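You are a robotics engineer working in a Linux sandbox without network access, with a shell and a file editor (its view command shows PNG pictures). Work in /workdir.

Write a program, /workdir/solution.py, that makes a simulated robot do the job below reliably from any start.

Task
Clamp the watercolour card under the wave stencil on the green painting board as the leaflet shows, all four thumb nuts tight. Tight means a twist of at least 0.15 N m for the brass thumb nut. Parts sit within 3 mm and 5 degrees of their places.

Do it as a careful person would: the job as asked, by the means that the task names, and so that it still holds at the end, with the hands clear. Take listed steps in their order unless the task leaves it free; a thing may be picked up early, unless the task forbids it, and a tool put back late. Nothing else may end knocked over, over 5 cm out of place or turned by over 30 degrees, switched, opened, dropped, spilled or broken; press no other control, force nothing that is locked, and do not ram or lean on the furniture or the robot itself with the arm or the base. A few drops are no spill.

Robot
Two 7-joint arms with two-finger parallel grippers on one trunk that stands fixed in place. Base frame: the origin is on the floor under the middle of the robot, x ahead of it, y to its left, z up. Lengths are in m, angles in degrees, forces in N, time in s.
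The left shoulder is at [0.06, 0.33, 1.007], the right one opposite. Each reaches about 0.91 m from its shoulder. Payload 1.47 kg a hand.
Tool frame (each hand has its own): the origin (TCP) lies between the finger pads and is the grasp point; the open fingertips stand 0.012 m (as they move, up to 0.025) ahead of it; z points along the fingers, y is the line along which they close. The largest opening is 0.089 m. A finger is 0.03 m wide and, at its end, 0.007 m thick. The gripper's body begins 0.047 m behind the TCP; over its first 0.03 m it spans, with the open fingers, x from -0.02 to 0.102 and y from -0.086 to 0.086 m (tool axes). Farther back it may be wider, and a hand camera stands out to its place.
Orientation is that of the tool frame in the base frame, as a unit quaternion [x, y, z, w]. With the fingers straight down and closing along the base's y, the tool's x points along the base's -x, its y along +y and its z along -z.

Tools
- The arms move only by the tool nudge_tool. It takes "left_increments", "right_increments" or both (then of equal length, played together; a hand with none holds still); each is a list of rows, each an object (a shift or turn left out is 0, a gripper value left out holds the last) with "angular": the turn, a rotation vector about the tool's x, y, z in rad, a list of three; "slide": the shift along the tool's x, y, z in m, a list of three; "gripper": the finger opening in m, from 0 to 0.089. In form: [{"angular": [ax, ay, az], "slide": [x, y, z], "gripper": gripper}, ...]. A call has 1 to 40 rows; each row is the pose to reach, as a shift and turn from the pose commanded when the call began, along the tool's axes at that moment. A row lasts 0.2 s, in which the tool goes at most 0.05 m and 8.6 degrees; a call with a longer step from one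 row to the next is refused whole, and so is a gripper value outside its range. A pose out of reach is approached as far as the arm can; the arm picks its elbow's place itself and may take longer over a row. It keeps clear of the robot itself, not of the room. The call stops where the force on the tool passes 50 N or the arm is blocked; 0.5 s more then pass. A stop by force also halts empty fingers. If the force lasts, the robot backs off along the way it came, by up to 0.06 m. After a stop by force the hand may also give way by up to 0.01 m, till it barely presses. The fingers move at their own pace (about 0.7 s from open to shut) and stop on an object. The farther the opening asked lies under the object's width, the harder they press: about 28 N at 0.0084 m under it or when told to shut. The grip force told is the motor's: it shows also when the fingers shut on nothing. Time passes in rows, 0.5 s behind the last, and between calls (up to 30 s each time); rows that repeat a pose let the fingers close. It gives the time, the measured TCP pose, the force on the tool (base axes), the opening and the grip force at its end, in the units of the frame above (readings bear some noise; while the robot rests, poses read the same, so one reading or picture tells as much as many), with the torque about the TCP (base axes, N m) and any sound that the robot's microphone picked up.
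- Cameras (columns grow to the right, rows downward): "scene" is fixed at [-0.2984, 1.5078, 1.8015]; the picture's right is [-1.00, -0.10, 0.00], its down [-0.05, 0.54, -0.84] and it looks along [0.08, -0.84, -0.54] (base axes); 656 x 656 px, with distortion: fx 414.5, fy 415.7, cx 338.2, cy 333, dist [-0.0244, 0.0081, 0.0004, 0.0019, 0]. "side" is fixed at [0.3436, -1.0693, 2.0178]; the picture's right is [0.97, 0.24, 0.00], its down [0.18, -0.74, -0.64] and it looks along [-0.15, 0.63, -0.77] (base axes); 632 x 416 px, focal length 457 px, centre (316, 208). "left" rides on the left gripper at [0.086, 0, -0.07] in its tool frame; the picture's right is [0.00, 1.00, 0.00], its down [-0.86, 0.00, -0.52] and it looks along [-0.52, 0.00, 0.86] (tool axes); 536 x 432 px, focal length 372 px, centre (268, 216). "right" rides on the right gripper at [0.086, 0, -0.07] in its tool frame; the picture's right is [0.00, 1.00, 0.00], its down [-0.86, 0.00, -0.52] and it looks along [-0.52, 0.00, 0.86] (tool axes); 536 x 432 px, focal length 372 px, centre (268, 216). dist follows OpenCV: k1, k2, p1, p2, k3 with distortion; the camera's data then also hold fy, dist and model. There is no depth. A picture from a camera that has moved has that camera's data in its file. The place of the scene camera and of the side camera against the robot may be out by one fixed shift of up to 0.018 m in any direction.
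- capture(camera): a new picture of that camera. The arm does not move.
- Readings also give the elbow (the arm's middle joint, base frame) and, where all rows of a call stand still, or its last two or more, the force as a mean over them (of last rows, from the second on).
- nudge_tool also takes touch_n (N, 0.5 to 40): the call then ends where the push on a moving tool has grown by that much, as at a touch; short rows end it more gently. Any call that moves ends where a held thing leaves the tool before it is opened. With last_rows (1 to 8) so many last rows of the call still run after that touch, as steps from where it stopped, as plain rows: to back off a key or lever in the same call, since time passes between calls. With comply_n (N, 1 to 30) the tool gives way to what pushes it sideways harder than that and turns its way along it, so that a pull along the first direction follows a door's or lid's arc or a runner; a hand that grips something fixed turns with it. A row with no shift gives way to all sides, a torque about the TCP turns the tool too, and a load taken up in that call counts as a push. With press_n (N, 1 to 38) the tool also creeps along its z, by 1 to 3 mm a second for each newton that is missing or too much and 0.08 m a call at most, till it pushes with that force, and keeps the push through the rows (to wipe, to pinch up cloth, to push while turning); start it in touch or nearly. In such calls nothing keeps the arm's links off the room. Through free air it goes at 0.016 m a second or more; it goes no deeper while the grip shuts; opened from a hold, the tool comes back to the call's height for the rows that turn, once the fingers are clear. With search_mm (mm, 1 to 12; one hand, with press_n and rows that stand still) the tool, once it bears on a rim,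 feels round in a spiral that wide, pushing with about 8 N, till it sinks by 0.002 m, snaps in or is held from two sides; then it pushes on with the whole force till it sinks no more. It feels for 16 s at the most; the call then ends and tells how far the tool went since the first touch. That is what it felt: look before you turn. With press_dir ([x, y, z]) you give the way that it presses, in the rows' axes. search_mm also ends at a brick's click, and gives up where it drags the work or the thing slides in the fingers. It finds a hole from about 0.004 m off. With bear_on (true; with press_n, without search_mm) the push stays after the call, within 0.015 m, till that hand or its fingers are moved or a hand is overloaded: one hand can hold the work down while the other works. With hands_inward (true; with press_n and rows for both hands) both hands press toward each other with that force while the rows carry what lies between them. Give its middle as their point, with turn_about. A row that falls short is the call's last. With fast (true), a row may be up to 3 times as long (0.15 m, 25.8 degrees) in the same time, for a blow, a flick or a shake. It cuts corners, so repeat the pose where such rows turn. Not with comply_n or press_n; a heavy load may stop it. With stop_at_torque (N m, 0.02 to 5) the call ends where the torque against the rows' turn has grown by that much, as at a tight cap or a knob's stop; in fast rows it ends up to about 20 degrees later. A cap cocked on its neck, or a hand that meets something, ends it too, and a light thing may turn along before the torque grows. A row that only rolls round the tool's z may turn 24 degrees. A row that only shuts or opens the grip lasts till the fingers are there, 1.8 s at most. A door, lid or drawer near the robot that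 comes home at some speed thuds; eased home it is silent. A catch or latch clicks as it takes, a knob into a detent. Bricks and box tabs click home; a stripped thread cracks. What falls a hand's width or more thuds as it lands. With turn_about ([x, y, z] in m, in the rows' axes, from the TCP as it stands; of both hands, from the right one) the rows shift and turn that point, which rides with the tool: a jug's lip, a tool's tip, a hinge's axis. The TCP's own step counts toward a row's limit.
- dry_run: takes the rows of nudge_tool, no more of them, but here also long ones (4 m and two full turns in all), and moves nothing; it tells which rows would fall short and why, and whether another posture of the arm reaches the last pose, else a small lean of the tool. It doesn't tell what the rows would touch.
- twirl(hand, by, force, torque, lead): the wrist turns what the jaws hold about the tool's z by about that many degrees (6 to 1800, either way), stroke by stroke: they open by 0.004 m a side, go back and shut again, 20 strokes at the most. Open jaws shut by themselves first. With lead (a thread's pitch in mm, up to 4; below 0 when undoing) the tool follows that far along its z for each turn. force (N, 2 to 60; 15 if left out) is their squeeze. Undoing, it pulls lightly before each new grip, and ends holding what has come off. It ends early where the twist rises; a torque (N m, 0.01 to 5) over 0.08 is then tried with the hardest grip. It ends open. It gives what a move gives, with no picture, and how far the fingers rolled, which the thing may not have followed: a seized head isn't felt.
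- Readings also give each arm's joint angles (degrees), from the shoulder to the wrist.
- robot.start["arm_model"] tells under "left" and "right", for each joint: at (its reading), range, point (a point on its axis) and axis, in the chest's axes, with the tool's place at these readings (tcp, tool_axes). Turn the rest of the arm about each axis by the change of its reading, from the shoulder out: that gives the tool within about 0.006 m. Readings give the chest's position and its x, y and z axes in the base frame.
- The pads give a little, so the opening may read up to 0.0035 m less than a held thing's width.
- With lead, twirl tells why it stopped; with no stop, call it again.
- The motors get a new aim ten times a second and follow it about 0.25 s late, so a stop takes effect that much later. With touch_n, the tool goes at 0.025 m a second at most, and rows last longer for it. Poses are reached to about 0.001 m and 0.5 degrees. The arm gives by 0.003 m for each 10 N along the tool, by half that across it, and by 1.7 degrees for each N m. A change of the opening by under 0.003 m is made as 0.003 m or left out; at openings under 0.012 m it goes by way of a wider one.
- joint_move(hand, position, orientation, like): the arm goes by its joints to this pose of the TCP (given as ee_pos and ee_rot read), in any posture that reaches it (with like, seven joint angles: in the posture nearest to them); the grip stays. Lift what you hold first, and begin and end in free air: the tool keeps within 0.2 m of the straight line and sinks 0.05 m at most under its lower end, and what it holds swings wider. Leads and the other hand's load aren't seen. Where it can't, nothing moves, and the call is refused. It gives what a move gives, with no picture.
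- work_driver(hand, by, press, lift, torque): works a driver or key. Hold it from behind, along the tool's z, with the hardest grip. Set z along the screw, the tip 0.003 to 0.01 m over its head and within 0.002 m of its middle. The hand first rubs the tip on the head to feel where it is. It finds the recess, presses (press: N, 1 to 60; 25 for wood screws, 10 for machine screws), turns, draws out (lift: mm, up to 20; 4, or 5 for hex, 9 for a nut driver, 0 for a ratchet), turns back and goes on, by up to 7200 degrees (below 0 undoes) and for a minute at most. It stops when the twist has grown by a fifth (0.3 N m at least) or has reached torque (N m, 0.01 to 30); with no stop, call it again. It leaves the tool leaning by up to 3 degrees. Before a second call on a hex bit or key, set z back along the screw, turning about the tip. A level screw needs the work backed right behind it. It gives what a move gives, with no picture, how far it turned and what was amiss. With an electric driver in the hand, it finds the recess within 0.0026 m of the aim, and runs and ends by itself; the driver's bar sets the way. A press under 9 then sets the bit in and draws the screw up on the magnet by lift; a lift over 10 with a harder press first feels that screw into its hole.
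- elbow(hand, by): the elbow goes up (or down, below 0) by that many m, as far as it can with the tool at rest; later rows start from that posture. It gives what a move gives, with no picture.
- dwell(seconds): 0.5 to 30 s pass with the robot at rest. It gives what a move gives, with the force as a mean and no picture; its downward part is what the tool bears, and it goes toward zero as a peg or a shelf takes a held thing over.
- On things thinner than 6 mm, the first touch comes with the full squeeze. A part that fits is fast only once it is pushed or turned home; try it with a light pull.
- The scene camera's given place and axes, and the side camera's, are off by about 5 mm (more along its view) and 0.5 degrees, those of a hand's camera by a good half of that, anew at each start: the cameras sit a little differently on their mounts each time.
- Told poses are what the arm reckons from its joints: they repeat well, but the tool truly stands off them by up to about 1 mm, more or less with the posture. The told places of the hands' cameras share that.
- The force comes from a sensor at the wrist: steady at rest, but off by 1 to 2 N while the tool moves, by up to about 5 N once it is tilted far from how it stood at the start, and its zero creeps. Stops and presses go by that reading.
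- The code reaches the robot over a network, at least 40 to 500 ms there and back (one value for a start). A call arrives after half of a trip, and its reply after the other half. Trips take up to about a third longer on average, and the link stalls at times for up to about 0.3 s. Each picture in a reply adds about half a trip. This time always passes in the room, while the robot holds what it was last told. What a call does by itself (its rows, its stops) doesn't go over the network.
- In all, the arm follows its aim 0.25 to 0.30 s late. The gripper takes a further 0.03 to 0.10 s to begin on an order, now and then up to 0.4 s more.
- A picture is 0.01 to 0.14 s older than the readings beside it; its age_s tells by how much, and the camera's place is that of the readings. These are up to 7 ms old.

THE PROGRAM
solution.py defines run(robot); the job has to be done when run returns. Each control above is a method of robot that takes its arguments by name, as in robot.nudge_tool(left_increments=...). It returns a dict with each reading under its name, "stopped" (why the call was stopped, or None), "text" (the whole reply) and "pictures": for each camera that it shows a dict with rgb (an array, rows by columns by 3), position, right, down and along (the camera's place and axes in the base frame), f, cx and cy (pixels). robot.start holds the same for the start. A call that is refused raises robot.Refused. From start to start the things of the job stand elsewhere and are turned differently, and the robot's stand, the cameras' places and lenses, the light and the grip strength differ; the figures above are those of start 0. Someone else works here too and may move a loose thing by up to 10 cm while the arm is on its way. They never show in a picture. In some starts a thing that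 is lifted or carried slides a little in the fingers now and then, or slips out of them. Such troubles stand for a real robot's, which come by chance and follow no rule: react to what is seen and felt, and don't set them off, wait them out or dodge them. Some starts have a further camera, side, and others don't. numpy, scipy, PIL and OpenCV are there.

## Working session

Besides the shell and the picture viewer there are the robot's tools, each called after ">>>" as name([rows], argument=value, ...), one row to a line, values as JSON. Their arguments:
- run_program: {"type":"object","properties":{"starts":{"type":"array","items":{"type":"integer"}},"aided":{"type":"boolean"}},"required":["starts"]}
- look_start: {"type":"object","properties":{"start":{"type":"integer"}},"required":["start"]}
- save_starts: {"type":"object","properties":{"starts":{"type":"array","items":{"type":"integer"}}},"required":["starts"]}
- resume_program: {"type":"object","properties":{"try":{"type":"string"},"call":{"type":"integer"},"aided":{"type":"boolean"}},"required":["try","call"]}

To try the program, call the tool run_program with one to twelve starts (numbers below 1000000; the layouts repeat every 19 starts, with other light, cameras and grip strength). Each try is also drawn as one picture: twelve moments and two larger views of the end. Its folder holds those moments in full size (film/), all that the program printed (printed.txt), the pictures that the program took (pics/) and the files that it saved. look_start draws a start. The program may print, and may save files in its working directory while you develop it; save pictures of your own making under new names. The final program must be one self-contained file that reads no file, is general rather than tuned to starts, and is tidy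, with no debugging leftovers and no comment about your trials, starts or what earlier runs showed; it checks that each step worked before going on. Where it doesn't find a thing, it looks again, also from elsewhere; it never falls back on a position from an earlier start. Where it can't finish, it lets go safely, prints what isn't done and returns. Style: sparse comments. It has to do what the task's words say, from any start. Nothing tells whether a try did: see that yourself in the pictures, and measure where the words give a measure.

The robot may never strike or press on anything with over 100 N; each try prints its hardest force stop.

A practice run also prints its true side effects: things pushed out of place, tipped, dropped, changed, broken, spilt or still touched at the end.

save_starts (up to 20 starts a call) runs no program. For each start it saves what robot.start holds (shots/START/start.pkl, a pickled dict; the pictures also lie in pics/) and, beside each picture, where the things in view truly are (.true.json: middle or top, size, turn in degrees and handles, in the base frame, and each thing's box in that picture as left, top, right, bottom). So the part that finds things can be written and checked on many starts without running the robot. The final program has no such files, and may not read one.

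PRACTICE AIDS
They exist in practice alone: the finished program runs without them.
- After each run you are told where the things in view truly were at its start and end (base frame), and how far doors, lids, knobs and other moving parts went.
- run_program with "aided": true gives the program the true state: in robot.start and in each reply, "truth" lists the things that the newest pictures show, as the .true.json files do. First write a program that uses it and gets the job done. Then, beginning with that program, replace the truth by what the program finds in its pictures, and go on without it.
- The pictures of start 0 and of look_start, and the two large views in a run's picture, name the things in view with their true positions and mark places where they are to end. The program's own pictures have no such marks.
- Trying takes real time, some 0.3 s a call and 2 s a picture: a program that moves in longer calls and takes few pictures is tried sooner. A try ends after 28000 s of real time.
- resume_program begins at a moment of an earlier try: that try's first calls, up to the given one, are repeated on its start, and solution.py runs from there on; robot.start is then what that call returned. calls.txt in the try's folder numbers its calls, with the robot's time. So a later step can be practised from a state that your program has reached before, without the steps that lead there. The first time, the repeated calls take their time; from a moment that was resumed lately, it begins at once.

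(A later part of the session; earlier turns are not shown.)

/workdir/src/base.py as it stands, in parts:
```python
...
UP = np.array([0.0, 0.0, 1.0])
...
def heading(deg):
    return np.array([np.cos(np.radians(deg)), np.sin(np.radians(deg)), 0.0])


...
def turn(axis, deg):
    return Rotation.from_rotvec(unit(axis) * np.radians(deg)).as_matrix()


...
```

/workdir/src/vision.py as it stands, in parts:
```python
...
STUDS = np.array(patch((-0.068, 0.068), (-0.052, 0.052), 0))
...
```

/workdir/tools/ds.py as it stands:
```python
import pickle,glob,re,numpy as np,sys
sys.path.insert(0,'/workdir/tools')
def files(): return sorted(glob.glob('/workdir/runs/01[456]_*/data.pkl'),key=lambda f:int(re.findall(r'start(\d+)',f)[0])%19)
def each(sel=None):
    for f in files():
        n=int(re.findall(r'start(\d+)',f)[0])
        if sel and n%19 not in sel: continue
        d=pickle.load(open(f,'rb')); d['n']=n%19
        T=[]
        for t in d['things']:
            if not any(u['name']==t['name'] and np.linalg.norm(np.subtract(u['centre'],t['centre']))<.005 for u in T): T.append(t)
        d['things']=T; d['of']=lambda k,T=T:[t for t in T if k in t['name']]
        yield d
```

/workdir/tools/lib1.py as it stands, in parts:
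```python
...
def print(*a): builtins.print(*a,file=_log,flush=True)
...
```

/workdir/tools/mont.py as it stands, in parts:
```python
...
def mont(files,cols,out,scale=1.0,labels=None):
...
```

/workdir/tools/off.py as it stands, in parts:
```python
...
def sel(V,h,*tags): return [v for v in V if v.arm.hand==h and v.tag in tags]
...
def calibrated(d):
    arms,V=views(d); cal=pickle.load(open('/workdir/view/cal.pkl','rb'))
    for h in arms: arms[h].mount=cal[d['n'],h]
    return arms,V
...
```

```bash
cd /workdir && cat tools/t3.py tools/t4.py tools/mont.py tools/layouts.py; ls runs; python3 -c "
import sys; sys.path.insert(0,'tools')
from ds import *
d=next(each([0]))
for t in d['things']: print(t)
"
```

```text
from off import *
ims=[]
for d in each():
    arms,V=calibrated(d); S=sel(V,'right','survey')
    for t,hv in zip(d['of']('brass'),sel(V,'right','nut')):
        if t['tilt']<5: continue
        out=f"{d['n']:2d} {t['tilt']}"
        for vs in(S,S+[hv]):
            c=[]
            for R in [np.eye(3)]+[turn(heading(a),45) for a in range(0,360,60)]+[turn([1,0,0],180)]:
                c.append(refine(Thing(NUT,np.array(t['centre'])+[.001,-.001,0]-R[:,2]*.007,R),vs,(.002,.002,.002,15,15,0),(1.5,1.0)))
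            b=max(c,key=lambda k:k.score)
            out+=f" | {[round(float(k.score),2) for k in c]} e{np.linalg.norm(b.middle-t['centre'])*1e3:.1f} {b.tilt:.0f} @{bearing(b.R[:,2]):.0f}"
        print(out)
        u=hv.project(b.middle).astype(int)*3; ims.append(cv2.copyMakeBorder(draw(hv,[b],3),150,150,150,150,0)[u[1]:u[1]+300,u[0]:u[0]+300])
mont(ims,6,'/workdir/view/a.png')
from off import *
acc={}
def prof(name,vals,mk,th,vs):
    r=[]
    for x in vals:
        s=Shape(th.shape.size,None,[0]); mk(s,x); a,b=match(s,th.p[None],th.R[None],vs,1.0); r.append((a[0],b[0]))
    acc.setdefault(name,[vals,0])[1]+=np.array(r)
E={'nut':[],'bar':[],'st':[],'pl':[]}
for d in each():
    arms,V=calibrated(d); S=sel(V,'right','survey')
    for t,hv in zip(d['of']('brass'),sel(V,'right','nut')):
        if t['tilt']>0: continue
        z=.748 if t['centre'][2]>.752 else .74
        b=refine(Thing(NUT,at_height(t['centre'],z),np.eye(3)),[hv],(.001,.001,0,0,0,0),(1.5,1.0))
        f=refine(b,S+[hv],(.001,.001,.002,5,5,0),(1.5,1.0)); E['nut'].append(np.r_[(f.p-b.p)*1e3,f.tilt,b.score,f.score])
        prof('nut rim',np.arange(.0116,.0134,.0002),lambda s,x:s.ring(.014*UP,x,1,32),b,[hv])
        prof('nut low',np.arange(.003,.0075,.0005),lambda s,x:s.ring(x*UP,.0126,-1,32),b,[hv])
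        prof('nut hole',np.arange(.0028,.0046,.0002),lambda s,x:s.ring(.014*UP,x,1,32,False),b,[hv])
    for t,hv in zip(d['of']('clamp bar'),sel(V,'right','bar')):
        if t['tilt']>0: continue
        z=.748 if t['centre'][2]>.75 else .74
        b=refine(Thing(BAR,at_height(t['centre'],z),turn(UP,t['yaw'])),[hv],(.001,.001,0,0,0,1),(1.5,1.0))
        f=refine(b,S+[hv],(.001,.001,.002,2,5,1),(1.5,1.0)); E['bar'].append(np.r_[(f.p-b.p)*1e3,f.tilt,b.score,f.score])
        prof('bar hole',np.arange(.0028,.0046,.0002),lambda s,x:s.holes(BAR_HOLES,x,.01,1,16),b,[hv])
        prof('bar w',np.arange(.008,.0098,.0002),lambda s,x:[s.line((k*x,-.07,.01),(k*x,.07,.01),(UP,UP),14) for k in(-1,1)],b,[hv])
        prof('bar l',np.arange(.071,.0728,.0002),lambda s,x:[s.line((-.007,k*x,.01),(.007,k*x,.01),(UP,UP),14) for k in(-1,1)],b,[hv])
    t=d['of']('wave')[0]; hv=sel(V,'left','stencil')[0]
    b=refine(Thing(STENCIL,at_height(t['centre'],.756),turn(UP,t['yaw'])),[hv],(.002,.002,0,0,0,1))
    f=refine(b,sel(V,'left','survey','card')+[hv],(.001,.001,.002,1,1,1),(1.5,1.0)); E['st'].append(np.r_[(f.p-b.p)*1e3,f.tilt,b.score,f.score])
    prof('st hole',np.arange(.0028,.0046,.0002),lambda s,x:s.holes(STUDS,x,.002,1,16),b,[hv])
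    prof('st x',np.arange(.078,.0798,.0002),lambda s,x:[s.line((k*x,-.07,.002),(k*x,.07,.002),(UP,UP),14) for k in(-1,1)],b,[hv])
    prof('st y',np.arange(.075,.0768,.0002),lambda s,x:[s.line((-.07,k*x,.002),(.07,k*x,.002),(UP,UP),14) for k in(-1,1)],b,[hv])
    if d['n']==2:
        g=plan_grid((-.08,-.08),(.08,.08),.002,.0002); c,_=hv.colours(b.world(g),.5); im=(c[::-1,:,::-1]*110).clip(0,255).astype(np.uint8).copy()
        for k in range(0,800,50): cv2.line(im,(k,0),(k,799),(0,255,255),1) if k==400 else cv2.line(im,(k,0),(k,12),(0,0,0),1); cv2.line(im,(0,k),(12,k),(0,0,0),1)
        cv2.imwrite('/workdir/view/a.png',im); print('yaw',b.yaw)
for k,(v,r) in acc.items(): print(k,(v*1e3).round(1),(r[:,0]/r[:,1]).round(2))
for k,e in E.items():
    if e: print(k,np.mean(e,0).round(2),np.std(e,0).round(2))
import sys,cv2,numpy as np
def mont(files,cols,out,scale=1.0,labels=None):
    ims=[cv2.imread(f) if isinstance(f,str) else f for f in files]
    if scale!=1: ims=[cv2.resize(i,None,fx=scale,fy=scale,interpolation=cv2.INTER_CUBIC if scale>1 else cv2.INTER_AREA) for i in ims]
    h=max(i.shape[0] for i in ims); w=max(i.shape[1] for i in ims)
    rows=(len(ims)+cols-1)//cols
    M=np.zeros((rows*h,cols*w,3),np.uint8)
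    for k,i in enumerate(ims):
        r,c=divmod(k,cols); M[r*h:r*h+i.shape[0],c*w:c*w+i.shape[1]]=i
        lab=labels[k] if labels else (files[k][-28:] if isinstance(files[k],str) else str(k))
        cv2.putText(M,lab,(c*w+3,r*h+14),cv2.FONT_HERSHEY_SIMPLEX,0.45,(0,255,255),1)
    cv2.imwrite(out,M)
if __name__=='__main__':
    mont(sys.argv[4:],int(sys.argv[2]),sys.argv[1],float(sys.argv[3]))
import pickle,json,glob,cv2,numpy as np
from mont import mont
ims=[]
S=420
def px(p): return (int((0.5-p[1])*S),int((1.1-p[0])*S))
for i in range(19):
    s=pickle.load(open(f'shots/{i}/start.pkl','rb'))
    th={}
    for f in glob.glob(f'shots/{i}/pics/*.true.json'):
        for t in json.load(open(f))['things']: th[(t['name'],tuple(t['centre']))]=t
    im=np.full((int(.8*S),int(1.15*S),3),255,np.uint8)
    for t in th.values():
        c=np.array(t['centre'][:2]); a=np.radians(t['yaw']); e=np.array([np.cos(a),np.sin(a)]); n=np.array([-e[1],e[0]])
        col={'green':(0,160,0),'stiff':(0,0,255),'wave ':(255,0,0),'brass':(0,140,255)}.get(t['name'][:5],(90,90,90))
        P=[px(c+u*e*t['size'][0]/2+v*n*t['size'][1]/2) for u,v in((1,1),(1,-1),(-1,-1),(-1,1))]
        cv2.polylines(im,[np.array(P)],True,col,1,cv2.LINE_AA)
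        if 'green' in t['name']:
            for u in(-1,1):
                for v in(-1,1): cv2.circle(im,px(c+u*e*.068+v*n*.052),2,col,-1)
            cv2.circle(im,px(c-n*.1),4,col,1)
        if t['tilt']>3 and t['name'][:5] in('brass','clamp'): cv2.putText(im,str(t['tilt']),px(c),0,.4,(0,0,200),1)
    for y in(.33,-.33): cv2.circle(im,px((.06,y)),int(.70*S),(200,200,200),1)
    for h in('left','right'): cv2.drawMarker(im,px(s[h+'_ee_pos']),(255,0,255))
    cv2.rectangle(im,(0,0),(im.shape[1]-1,im.shape[0]-1),(0,0,0),1)
    cv2.putText(im,str(i),(5,25),0,.8,(0,0,0),2)
    ims.append(im)
mont(ims,4,'view/layouts.png',labels=['']*19)
for i in range(19):
    s=pickle.load(open(f'shots/{i}/start.pkl','rb'))
    print(i,s['left_ee_pos'],np.round(s['left_joint angles']).astype(int),s['right_ee_pos'],np.round(s['right_joint angles']).astype(int),s['chest position'])
002_start2
003_start2
004_start2
005_start13
005_start16
005_start2
006_start2
007_start13
007_start16
008_start13
009_start2
010_start2
011_start2
012_start2
013_start7
014_start19
014_start20
015_start21
015_start22
015_start23
015_start24
015_start25
015_start26
015_start27
015_start28
015_start29
015_start30
015_start31
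015_start32
016_start33
016_start34
016_start35
016_start36
016_start37
016_start43
016_start45
{'name': 'green painting board', 'centre': [0.647, 0.035, 0.759], 'size': [0.19, 0.2, 0.038], 'yaw': -91.0, 'tilt': 0, 'foot_top_z': [0.74, 0.777]}
{'name': 'stiff watercolour card', 'centre': [0.689, 0.255, 0.806], 'size': [0.108, 0.14, 0.002], 'yaw': 173.0, 'tilt': 88, 'foot_top_z': [0.752, 0.86]}
{'name': 'wave stencil', 'centre': [0.568, 0.27, 0.767], 'size': [0.158, 0.152, 0.022], 'yaw': -97.0, 'tilt': 0, 'foot_top_z': [0.756, 0.778]}
{'name': 'clamp bar', 'centre': [0.535, -0.102, 0.745], 'size': [0.018, 0.144, 0.01], 'yaw': -79.0, 'tilt': 0, 'foot_top_z': [0.74, 0.75]}
{'name': 'clamp bar', 'centre': [0.591, -0.182, 0.753], 'size': [0.018, 0.144, 0.01], 'yaw': -96.0, 'tilt': 0, 'foot_top_z': [0.748, 0.758]}
{'name': 'brass thumb nut', 'centre': [0.595, -0.322, 0.755], 'size': [0.026, 0.025, 0.014], 'yaw': -127.0, 'tilt': 0, 'foot_top_z': [0.748, 0.762]}
{'name': 'brass thumb nut', 'centre': [0.502, -0.26, 0.751], 'size': [0.026, 0.025, 0.014], 'yaw': 144.0, 'tilt': 46, 'foot_top_z': [0.734, 0.767]}
{'name': 'brass thumb nut', 'centre': [0.65, -0.331, 0.755], 'size': [0.026, 0.025, 0.014], 'yaw': 99.0, 'tilt': 0, 'foot_top_z': [0.748, 0.762]}
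{'name': 'brass thumb nut', 'centre': [0.709, -0.264, 0.751], 'size': [0.026, 0.025, 0.014], 'yaw': -112.0, 'tilt': 42, 'foot_top_z': [0.736, 0.766]}
{'name': 'large blue pan', 'centre': [0.697, -0.432, 0.748], 'size': [0.026, 0.038, 0.016], 'yaw': -88.0, 'tilt': 0, 'foot_top_z': [0.74, 0.756]}
{'name': 'large red pan', 'centre': [0.697, -0.492, 0.748], 'size': [0.026, 0.038, 0.016], 'yaw': -94.0, 'tilt': 0, 'foot_top_z': [0.74, 0.756]}
{'name': 'clamp board', 'centre': [0.608, -0.25, 0.744], 'size': [0.18, 0.19, 0.008], 'yaw': -101.0, 'tilt': 0, 'foot_top_z': [0.74, 0.748]}
{'name': 'large green pan', 'centre': [0.697, -0.552, 0.748], 'size': [0.026, 0.038, 0.016], 'yaw': -84.0, 'tilt': 0, 'foot_top_z': [0.74, 0.756]}
{'name': 'large pink pan', 'centre': [0.77, -0.432, 0.748], 'size': [0.026, 0.038, 0.016], 'yaw': -84.0, 'tilt': 0, 'foot_top_z': [0.74, 0.756]}
{'name': 'large black pan', 'centre': [0.77, -0.492, 0.748], 'size': [0.026, 0.038, 0.016], 'yaw': -87.0, 'tilt': 0, 'foot_top_z': [0.74, 0.756]}
{'name': 'stencil rest', 'centre': [0.596, 0.267, 0.754], 'size': [0.19, 0.22, 0.028], 'yaw': -97.0, 'tilt': 0, 'foot_top_z': [0.74, 0.768]}
{'name': 'large yellow pan', 'centre': [0.77, -0.552, 0.748], 'size': [0.026, 0.038, 0.016], 'yaw': -97.0, 'tilt': 0, 'foot_top_z': [0.74, 0.756]}
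{'name': 'painting board leaflet', 'centre': [0.923, 0.082, 0.873], 'size': [0.42, 0.193, 0.265], 'yaw': -97.0, 'tilt': 0, 'foot_top_z': [0.74, 1.005]}
```

View /workdir/start0/pics/000_side.png

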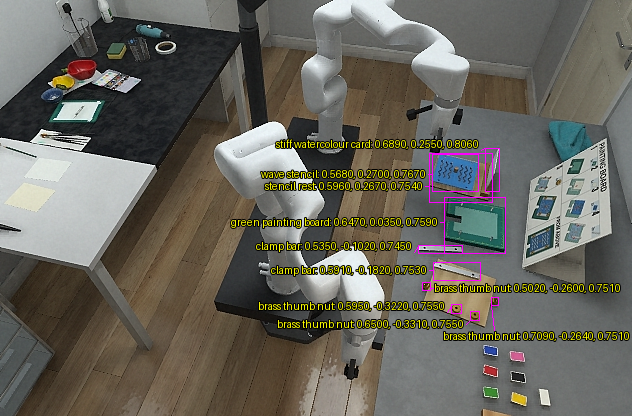

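View /workdir/view/layouts.png

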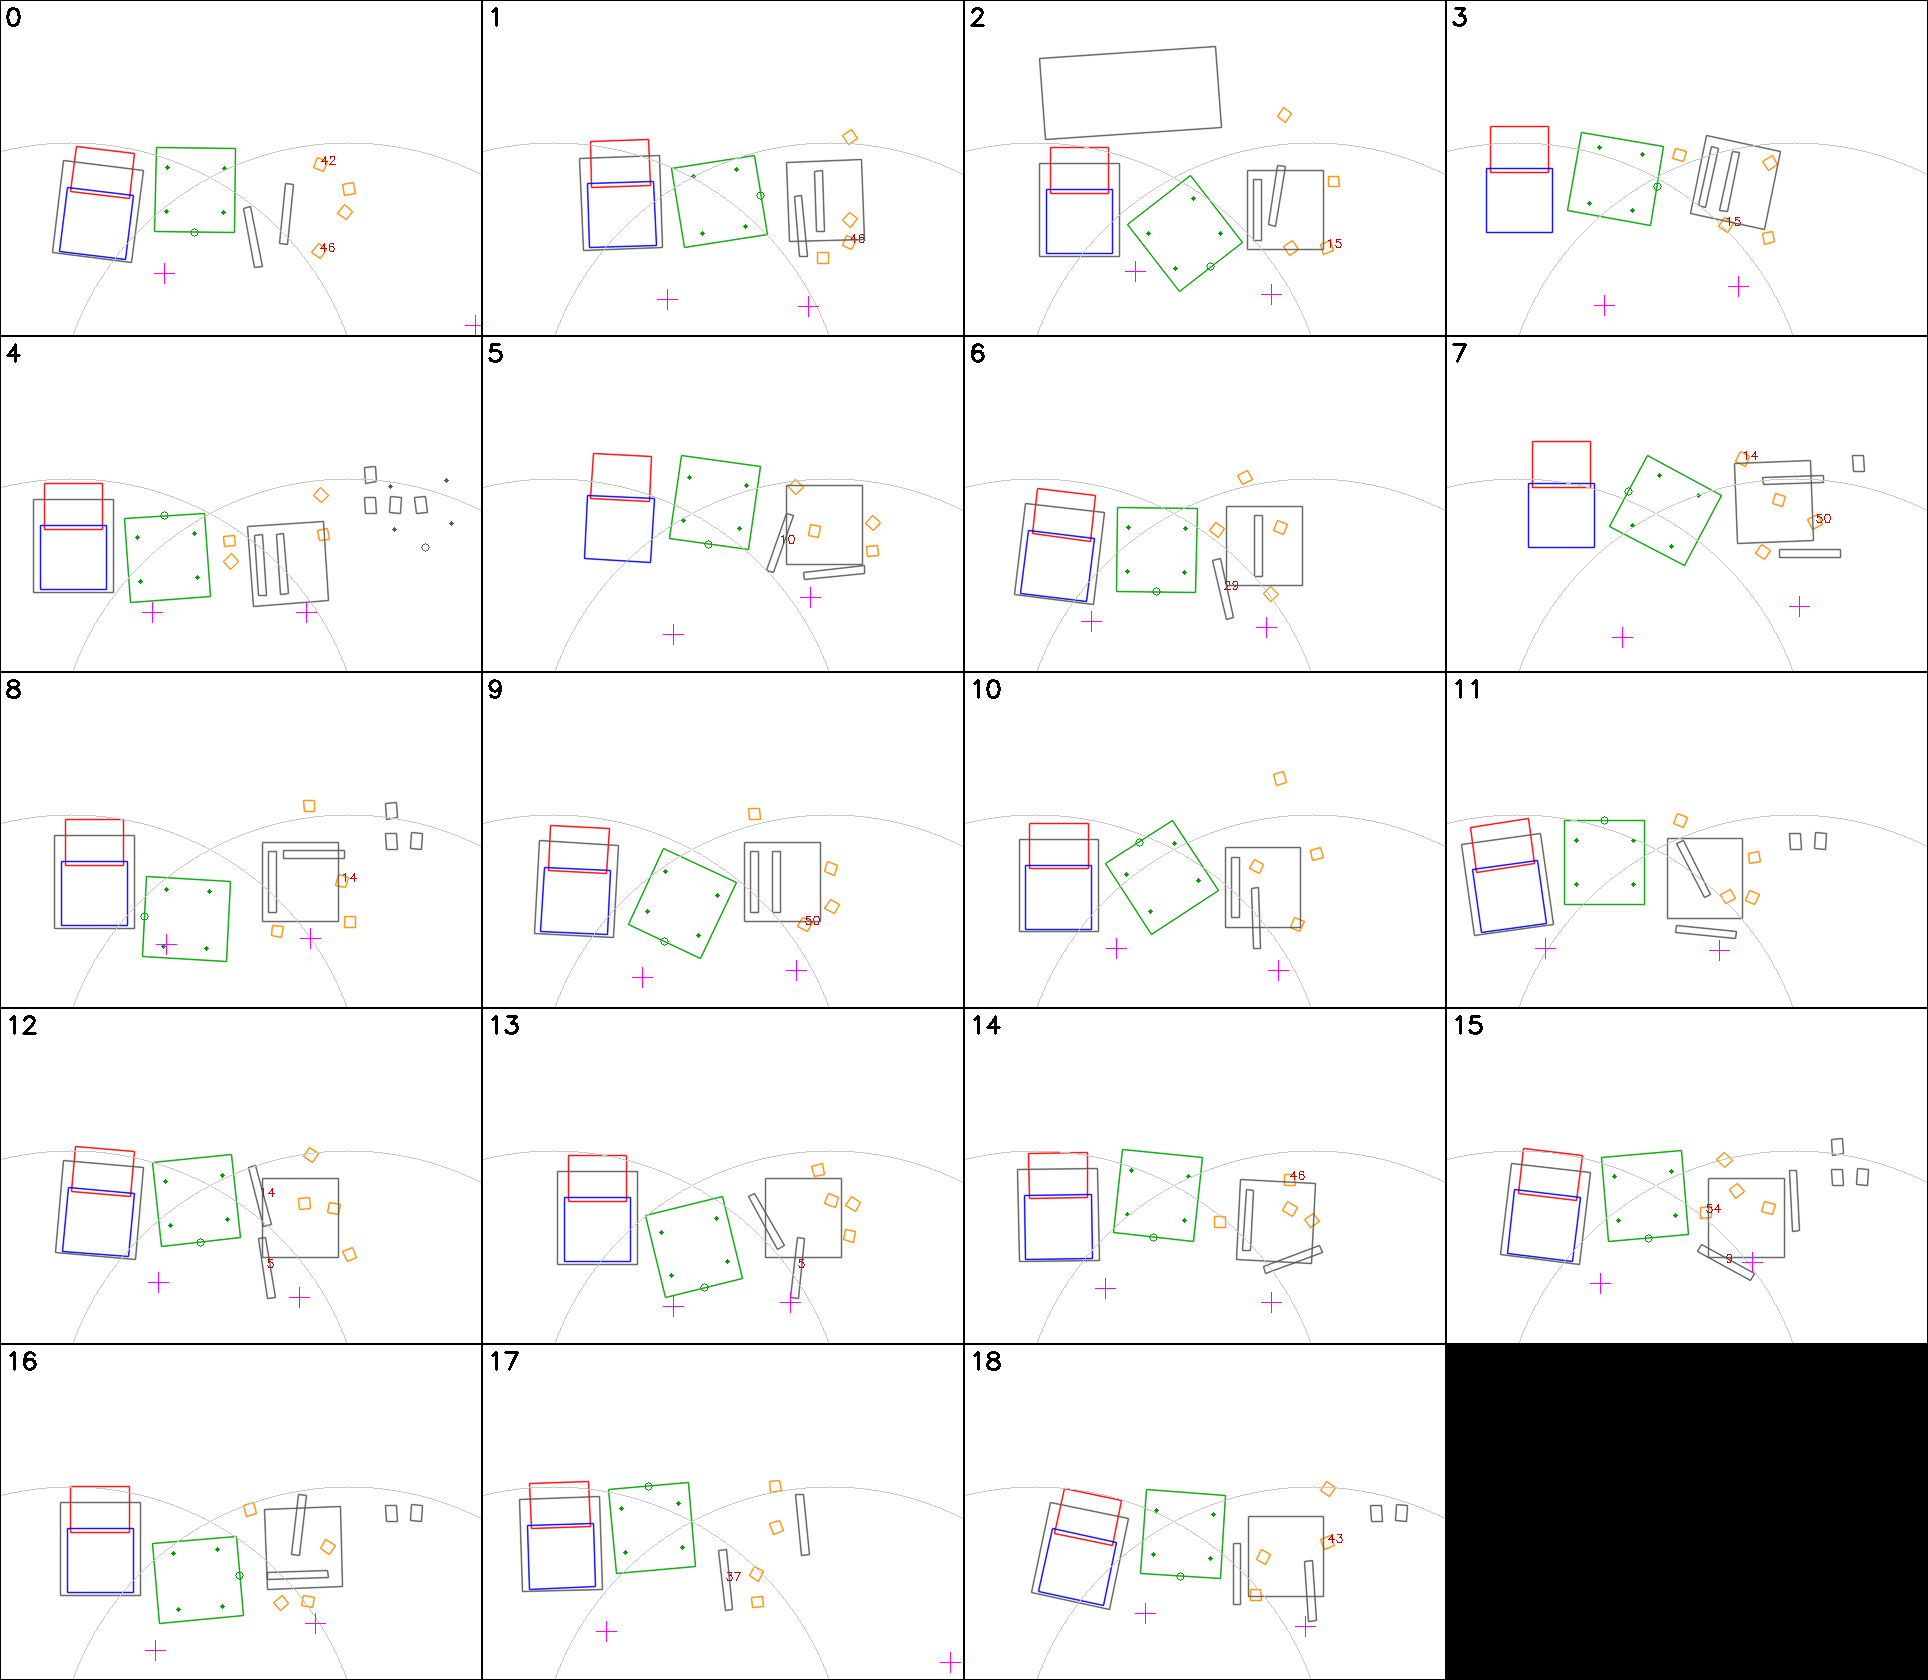

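```bash
cd /workdir/tools && cat > t6.py <<'EOF'
from off import *
ims=[]
for d in each([2,7,12,17]):
    arms,V=calibrated(d)
    vs=sel(V,'left','survey')[:2]+sel(V,'left','card')[2:]+sel(V,'right','survey')[2:3]
    for v in vs:
        im=v.rgb[...,::-1].copy(); im[v.free==0]=im[v.free==0]*.6+[0,0,80]; ims.append(im.astype(np.uint8))
mont(ims,4,'/workdir/view/a.png',.8)
for d in each():
    l=d['of']('leaflet')[0]; b=d['of']('green painting')[0]; c=d['of']('card')[0]; r=d['of']('stencil rest')[0]
    n=heading(l['yaw']+90); foot=np.array(l['centre'])-.0965*n
    S=np.array(b['centre'])+STUDS@turn(UP,b['yaw']).T
    print(d['n'],'stud-foot %.3f'%((foot-S)@n).min(),'card-foot %.3f'%((foot-c['centre'])@n),'reach',np.minimum(np.hypot(S[:,0]-.06,S[:,1]-.33),np.hypot(S[:,0]-.06,S[:,1]+.33)).max().round(3),'L centre %.3f'%np.hypot(b['centre'][0]-.06,b['centre'][1]-.33),'card',c['yaw'],c['tilt'],r['yaw'],((np.array(c['centre'])-r['centre'])@turn(UP,r['yaw'])).round(3))
EOF
python3 t6.py
```

```text
0 stud-foot 0.113 card-foot 0.157 reach 0.703 L centre 0.657 card 173.0 88 -97.0 [0.001 0.094 0.052]
1 stud-foot 0.093 card-foot 0.083 reach 0.7 L centre 0.685 card -178.0 88 -88.0 [0.    0.094 0.052]
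2 stud-foot 0.165 card-foot 0.079 reach 0.633 L centre 0.601 card -180.0 88 -90.0 [0.    0.094 0.052]
3 stud-foot 0.099 card-foot 0.098 reach 0.735 L centre 0.657 card -180.0 88 -90.0 [0.    0.094 0.052]
4 stud-foot 0.184 card-foot 0.079 reach 0.64 L centre 0.561 card -180.0 88 -90.0 [0.    0.094 0.052]
5 stud-foot 0.124 card-foot 0.179 reach 0.775 L centre 0.749 card 177.0 88 -93.0 [-0.001  0.094  0.052]
6 stud-foot 0.173 card-foot 0.176 reach 0.656 L centre 0.605 card 173.0 88 -97.0 [-0.     0.094  0.052]
7 stud-foot 0.127 card-foot 0.093 reach 0.778 L centre 0.717 card -180.0 88 -90.0 [0.    0.094 0.052]
8 stud-foot 0.225 card-foot 0.088 reach 0.613 L centre 0.529 card -180.0 88 -90.0 [0.    0.094 0.052]
9 stud-foot 0.220 card-foot 0.201 reach 0.625 L centre 0.577 card 177.0 88 -93.0 [0.    0.094 0.052]
10 stud-foot 0.181 card-foot 0.106 reach 0.712 L centre 0.628 card 180.0 88 -90.0 [0.    0.094 0.052]
11 stud-foot 0.097 card-foot 0.079 reach 0.696 L centre 0.623 card -172.0 88 -82.0 [0.    0.094 0.052]
12 stud-foot 0.146 card-foot 0.126 reach 0.707 L centre 0.654 card 175.0 88 -95.0 [-0.     0.093  0.052]
13 stud-foot 0.191 card-foot 0.130 reach 0.603 L centre 0.578 card -180.0 88 -90.0 [0.    0.094 0.052]
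14 stud-foot 0.140 card-foot 0.149 reach 0.703 L centre 0.662 card -179.0 88 -89.0 [0.001 0.094 0.052]
15 stud-foot 0.107 card-foot 0.193 reach 0.713 L centre 0.665 card 173.0 88 -97.0 [-0.     0.094  0.052]
16 stud-foot 0.197 card-foot 0.040 reach 0.634 L centre 0.566 card -180.0 88 -90.0 [0.    0.094 0.052]
17 stud-foot 0.082 card-foot 0.053 reach 0.724 L centre 0.646 card -178.0 88 -88.0 [0.001 0.094 0.052]
18 stud-foot 0.147 card-foot 0.148 reach 0.705 L centre 0.684 card 168.0 88 -102.0 [-0.001  0.094  0.052]
```

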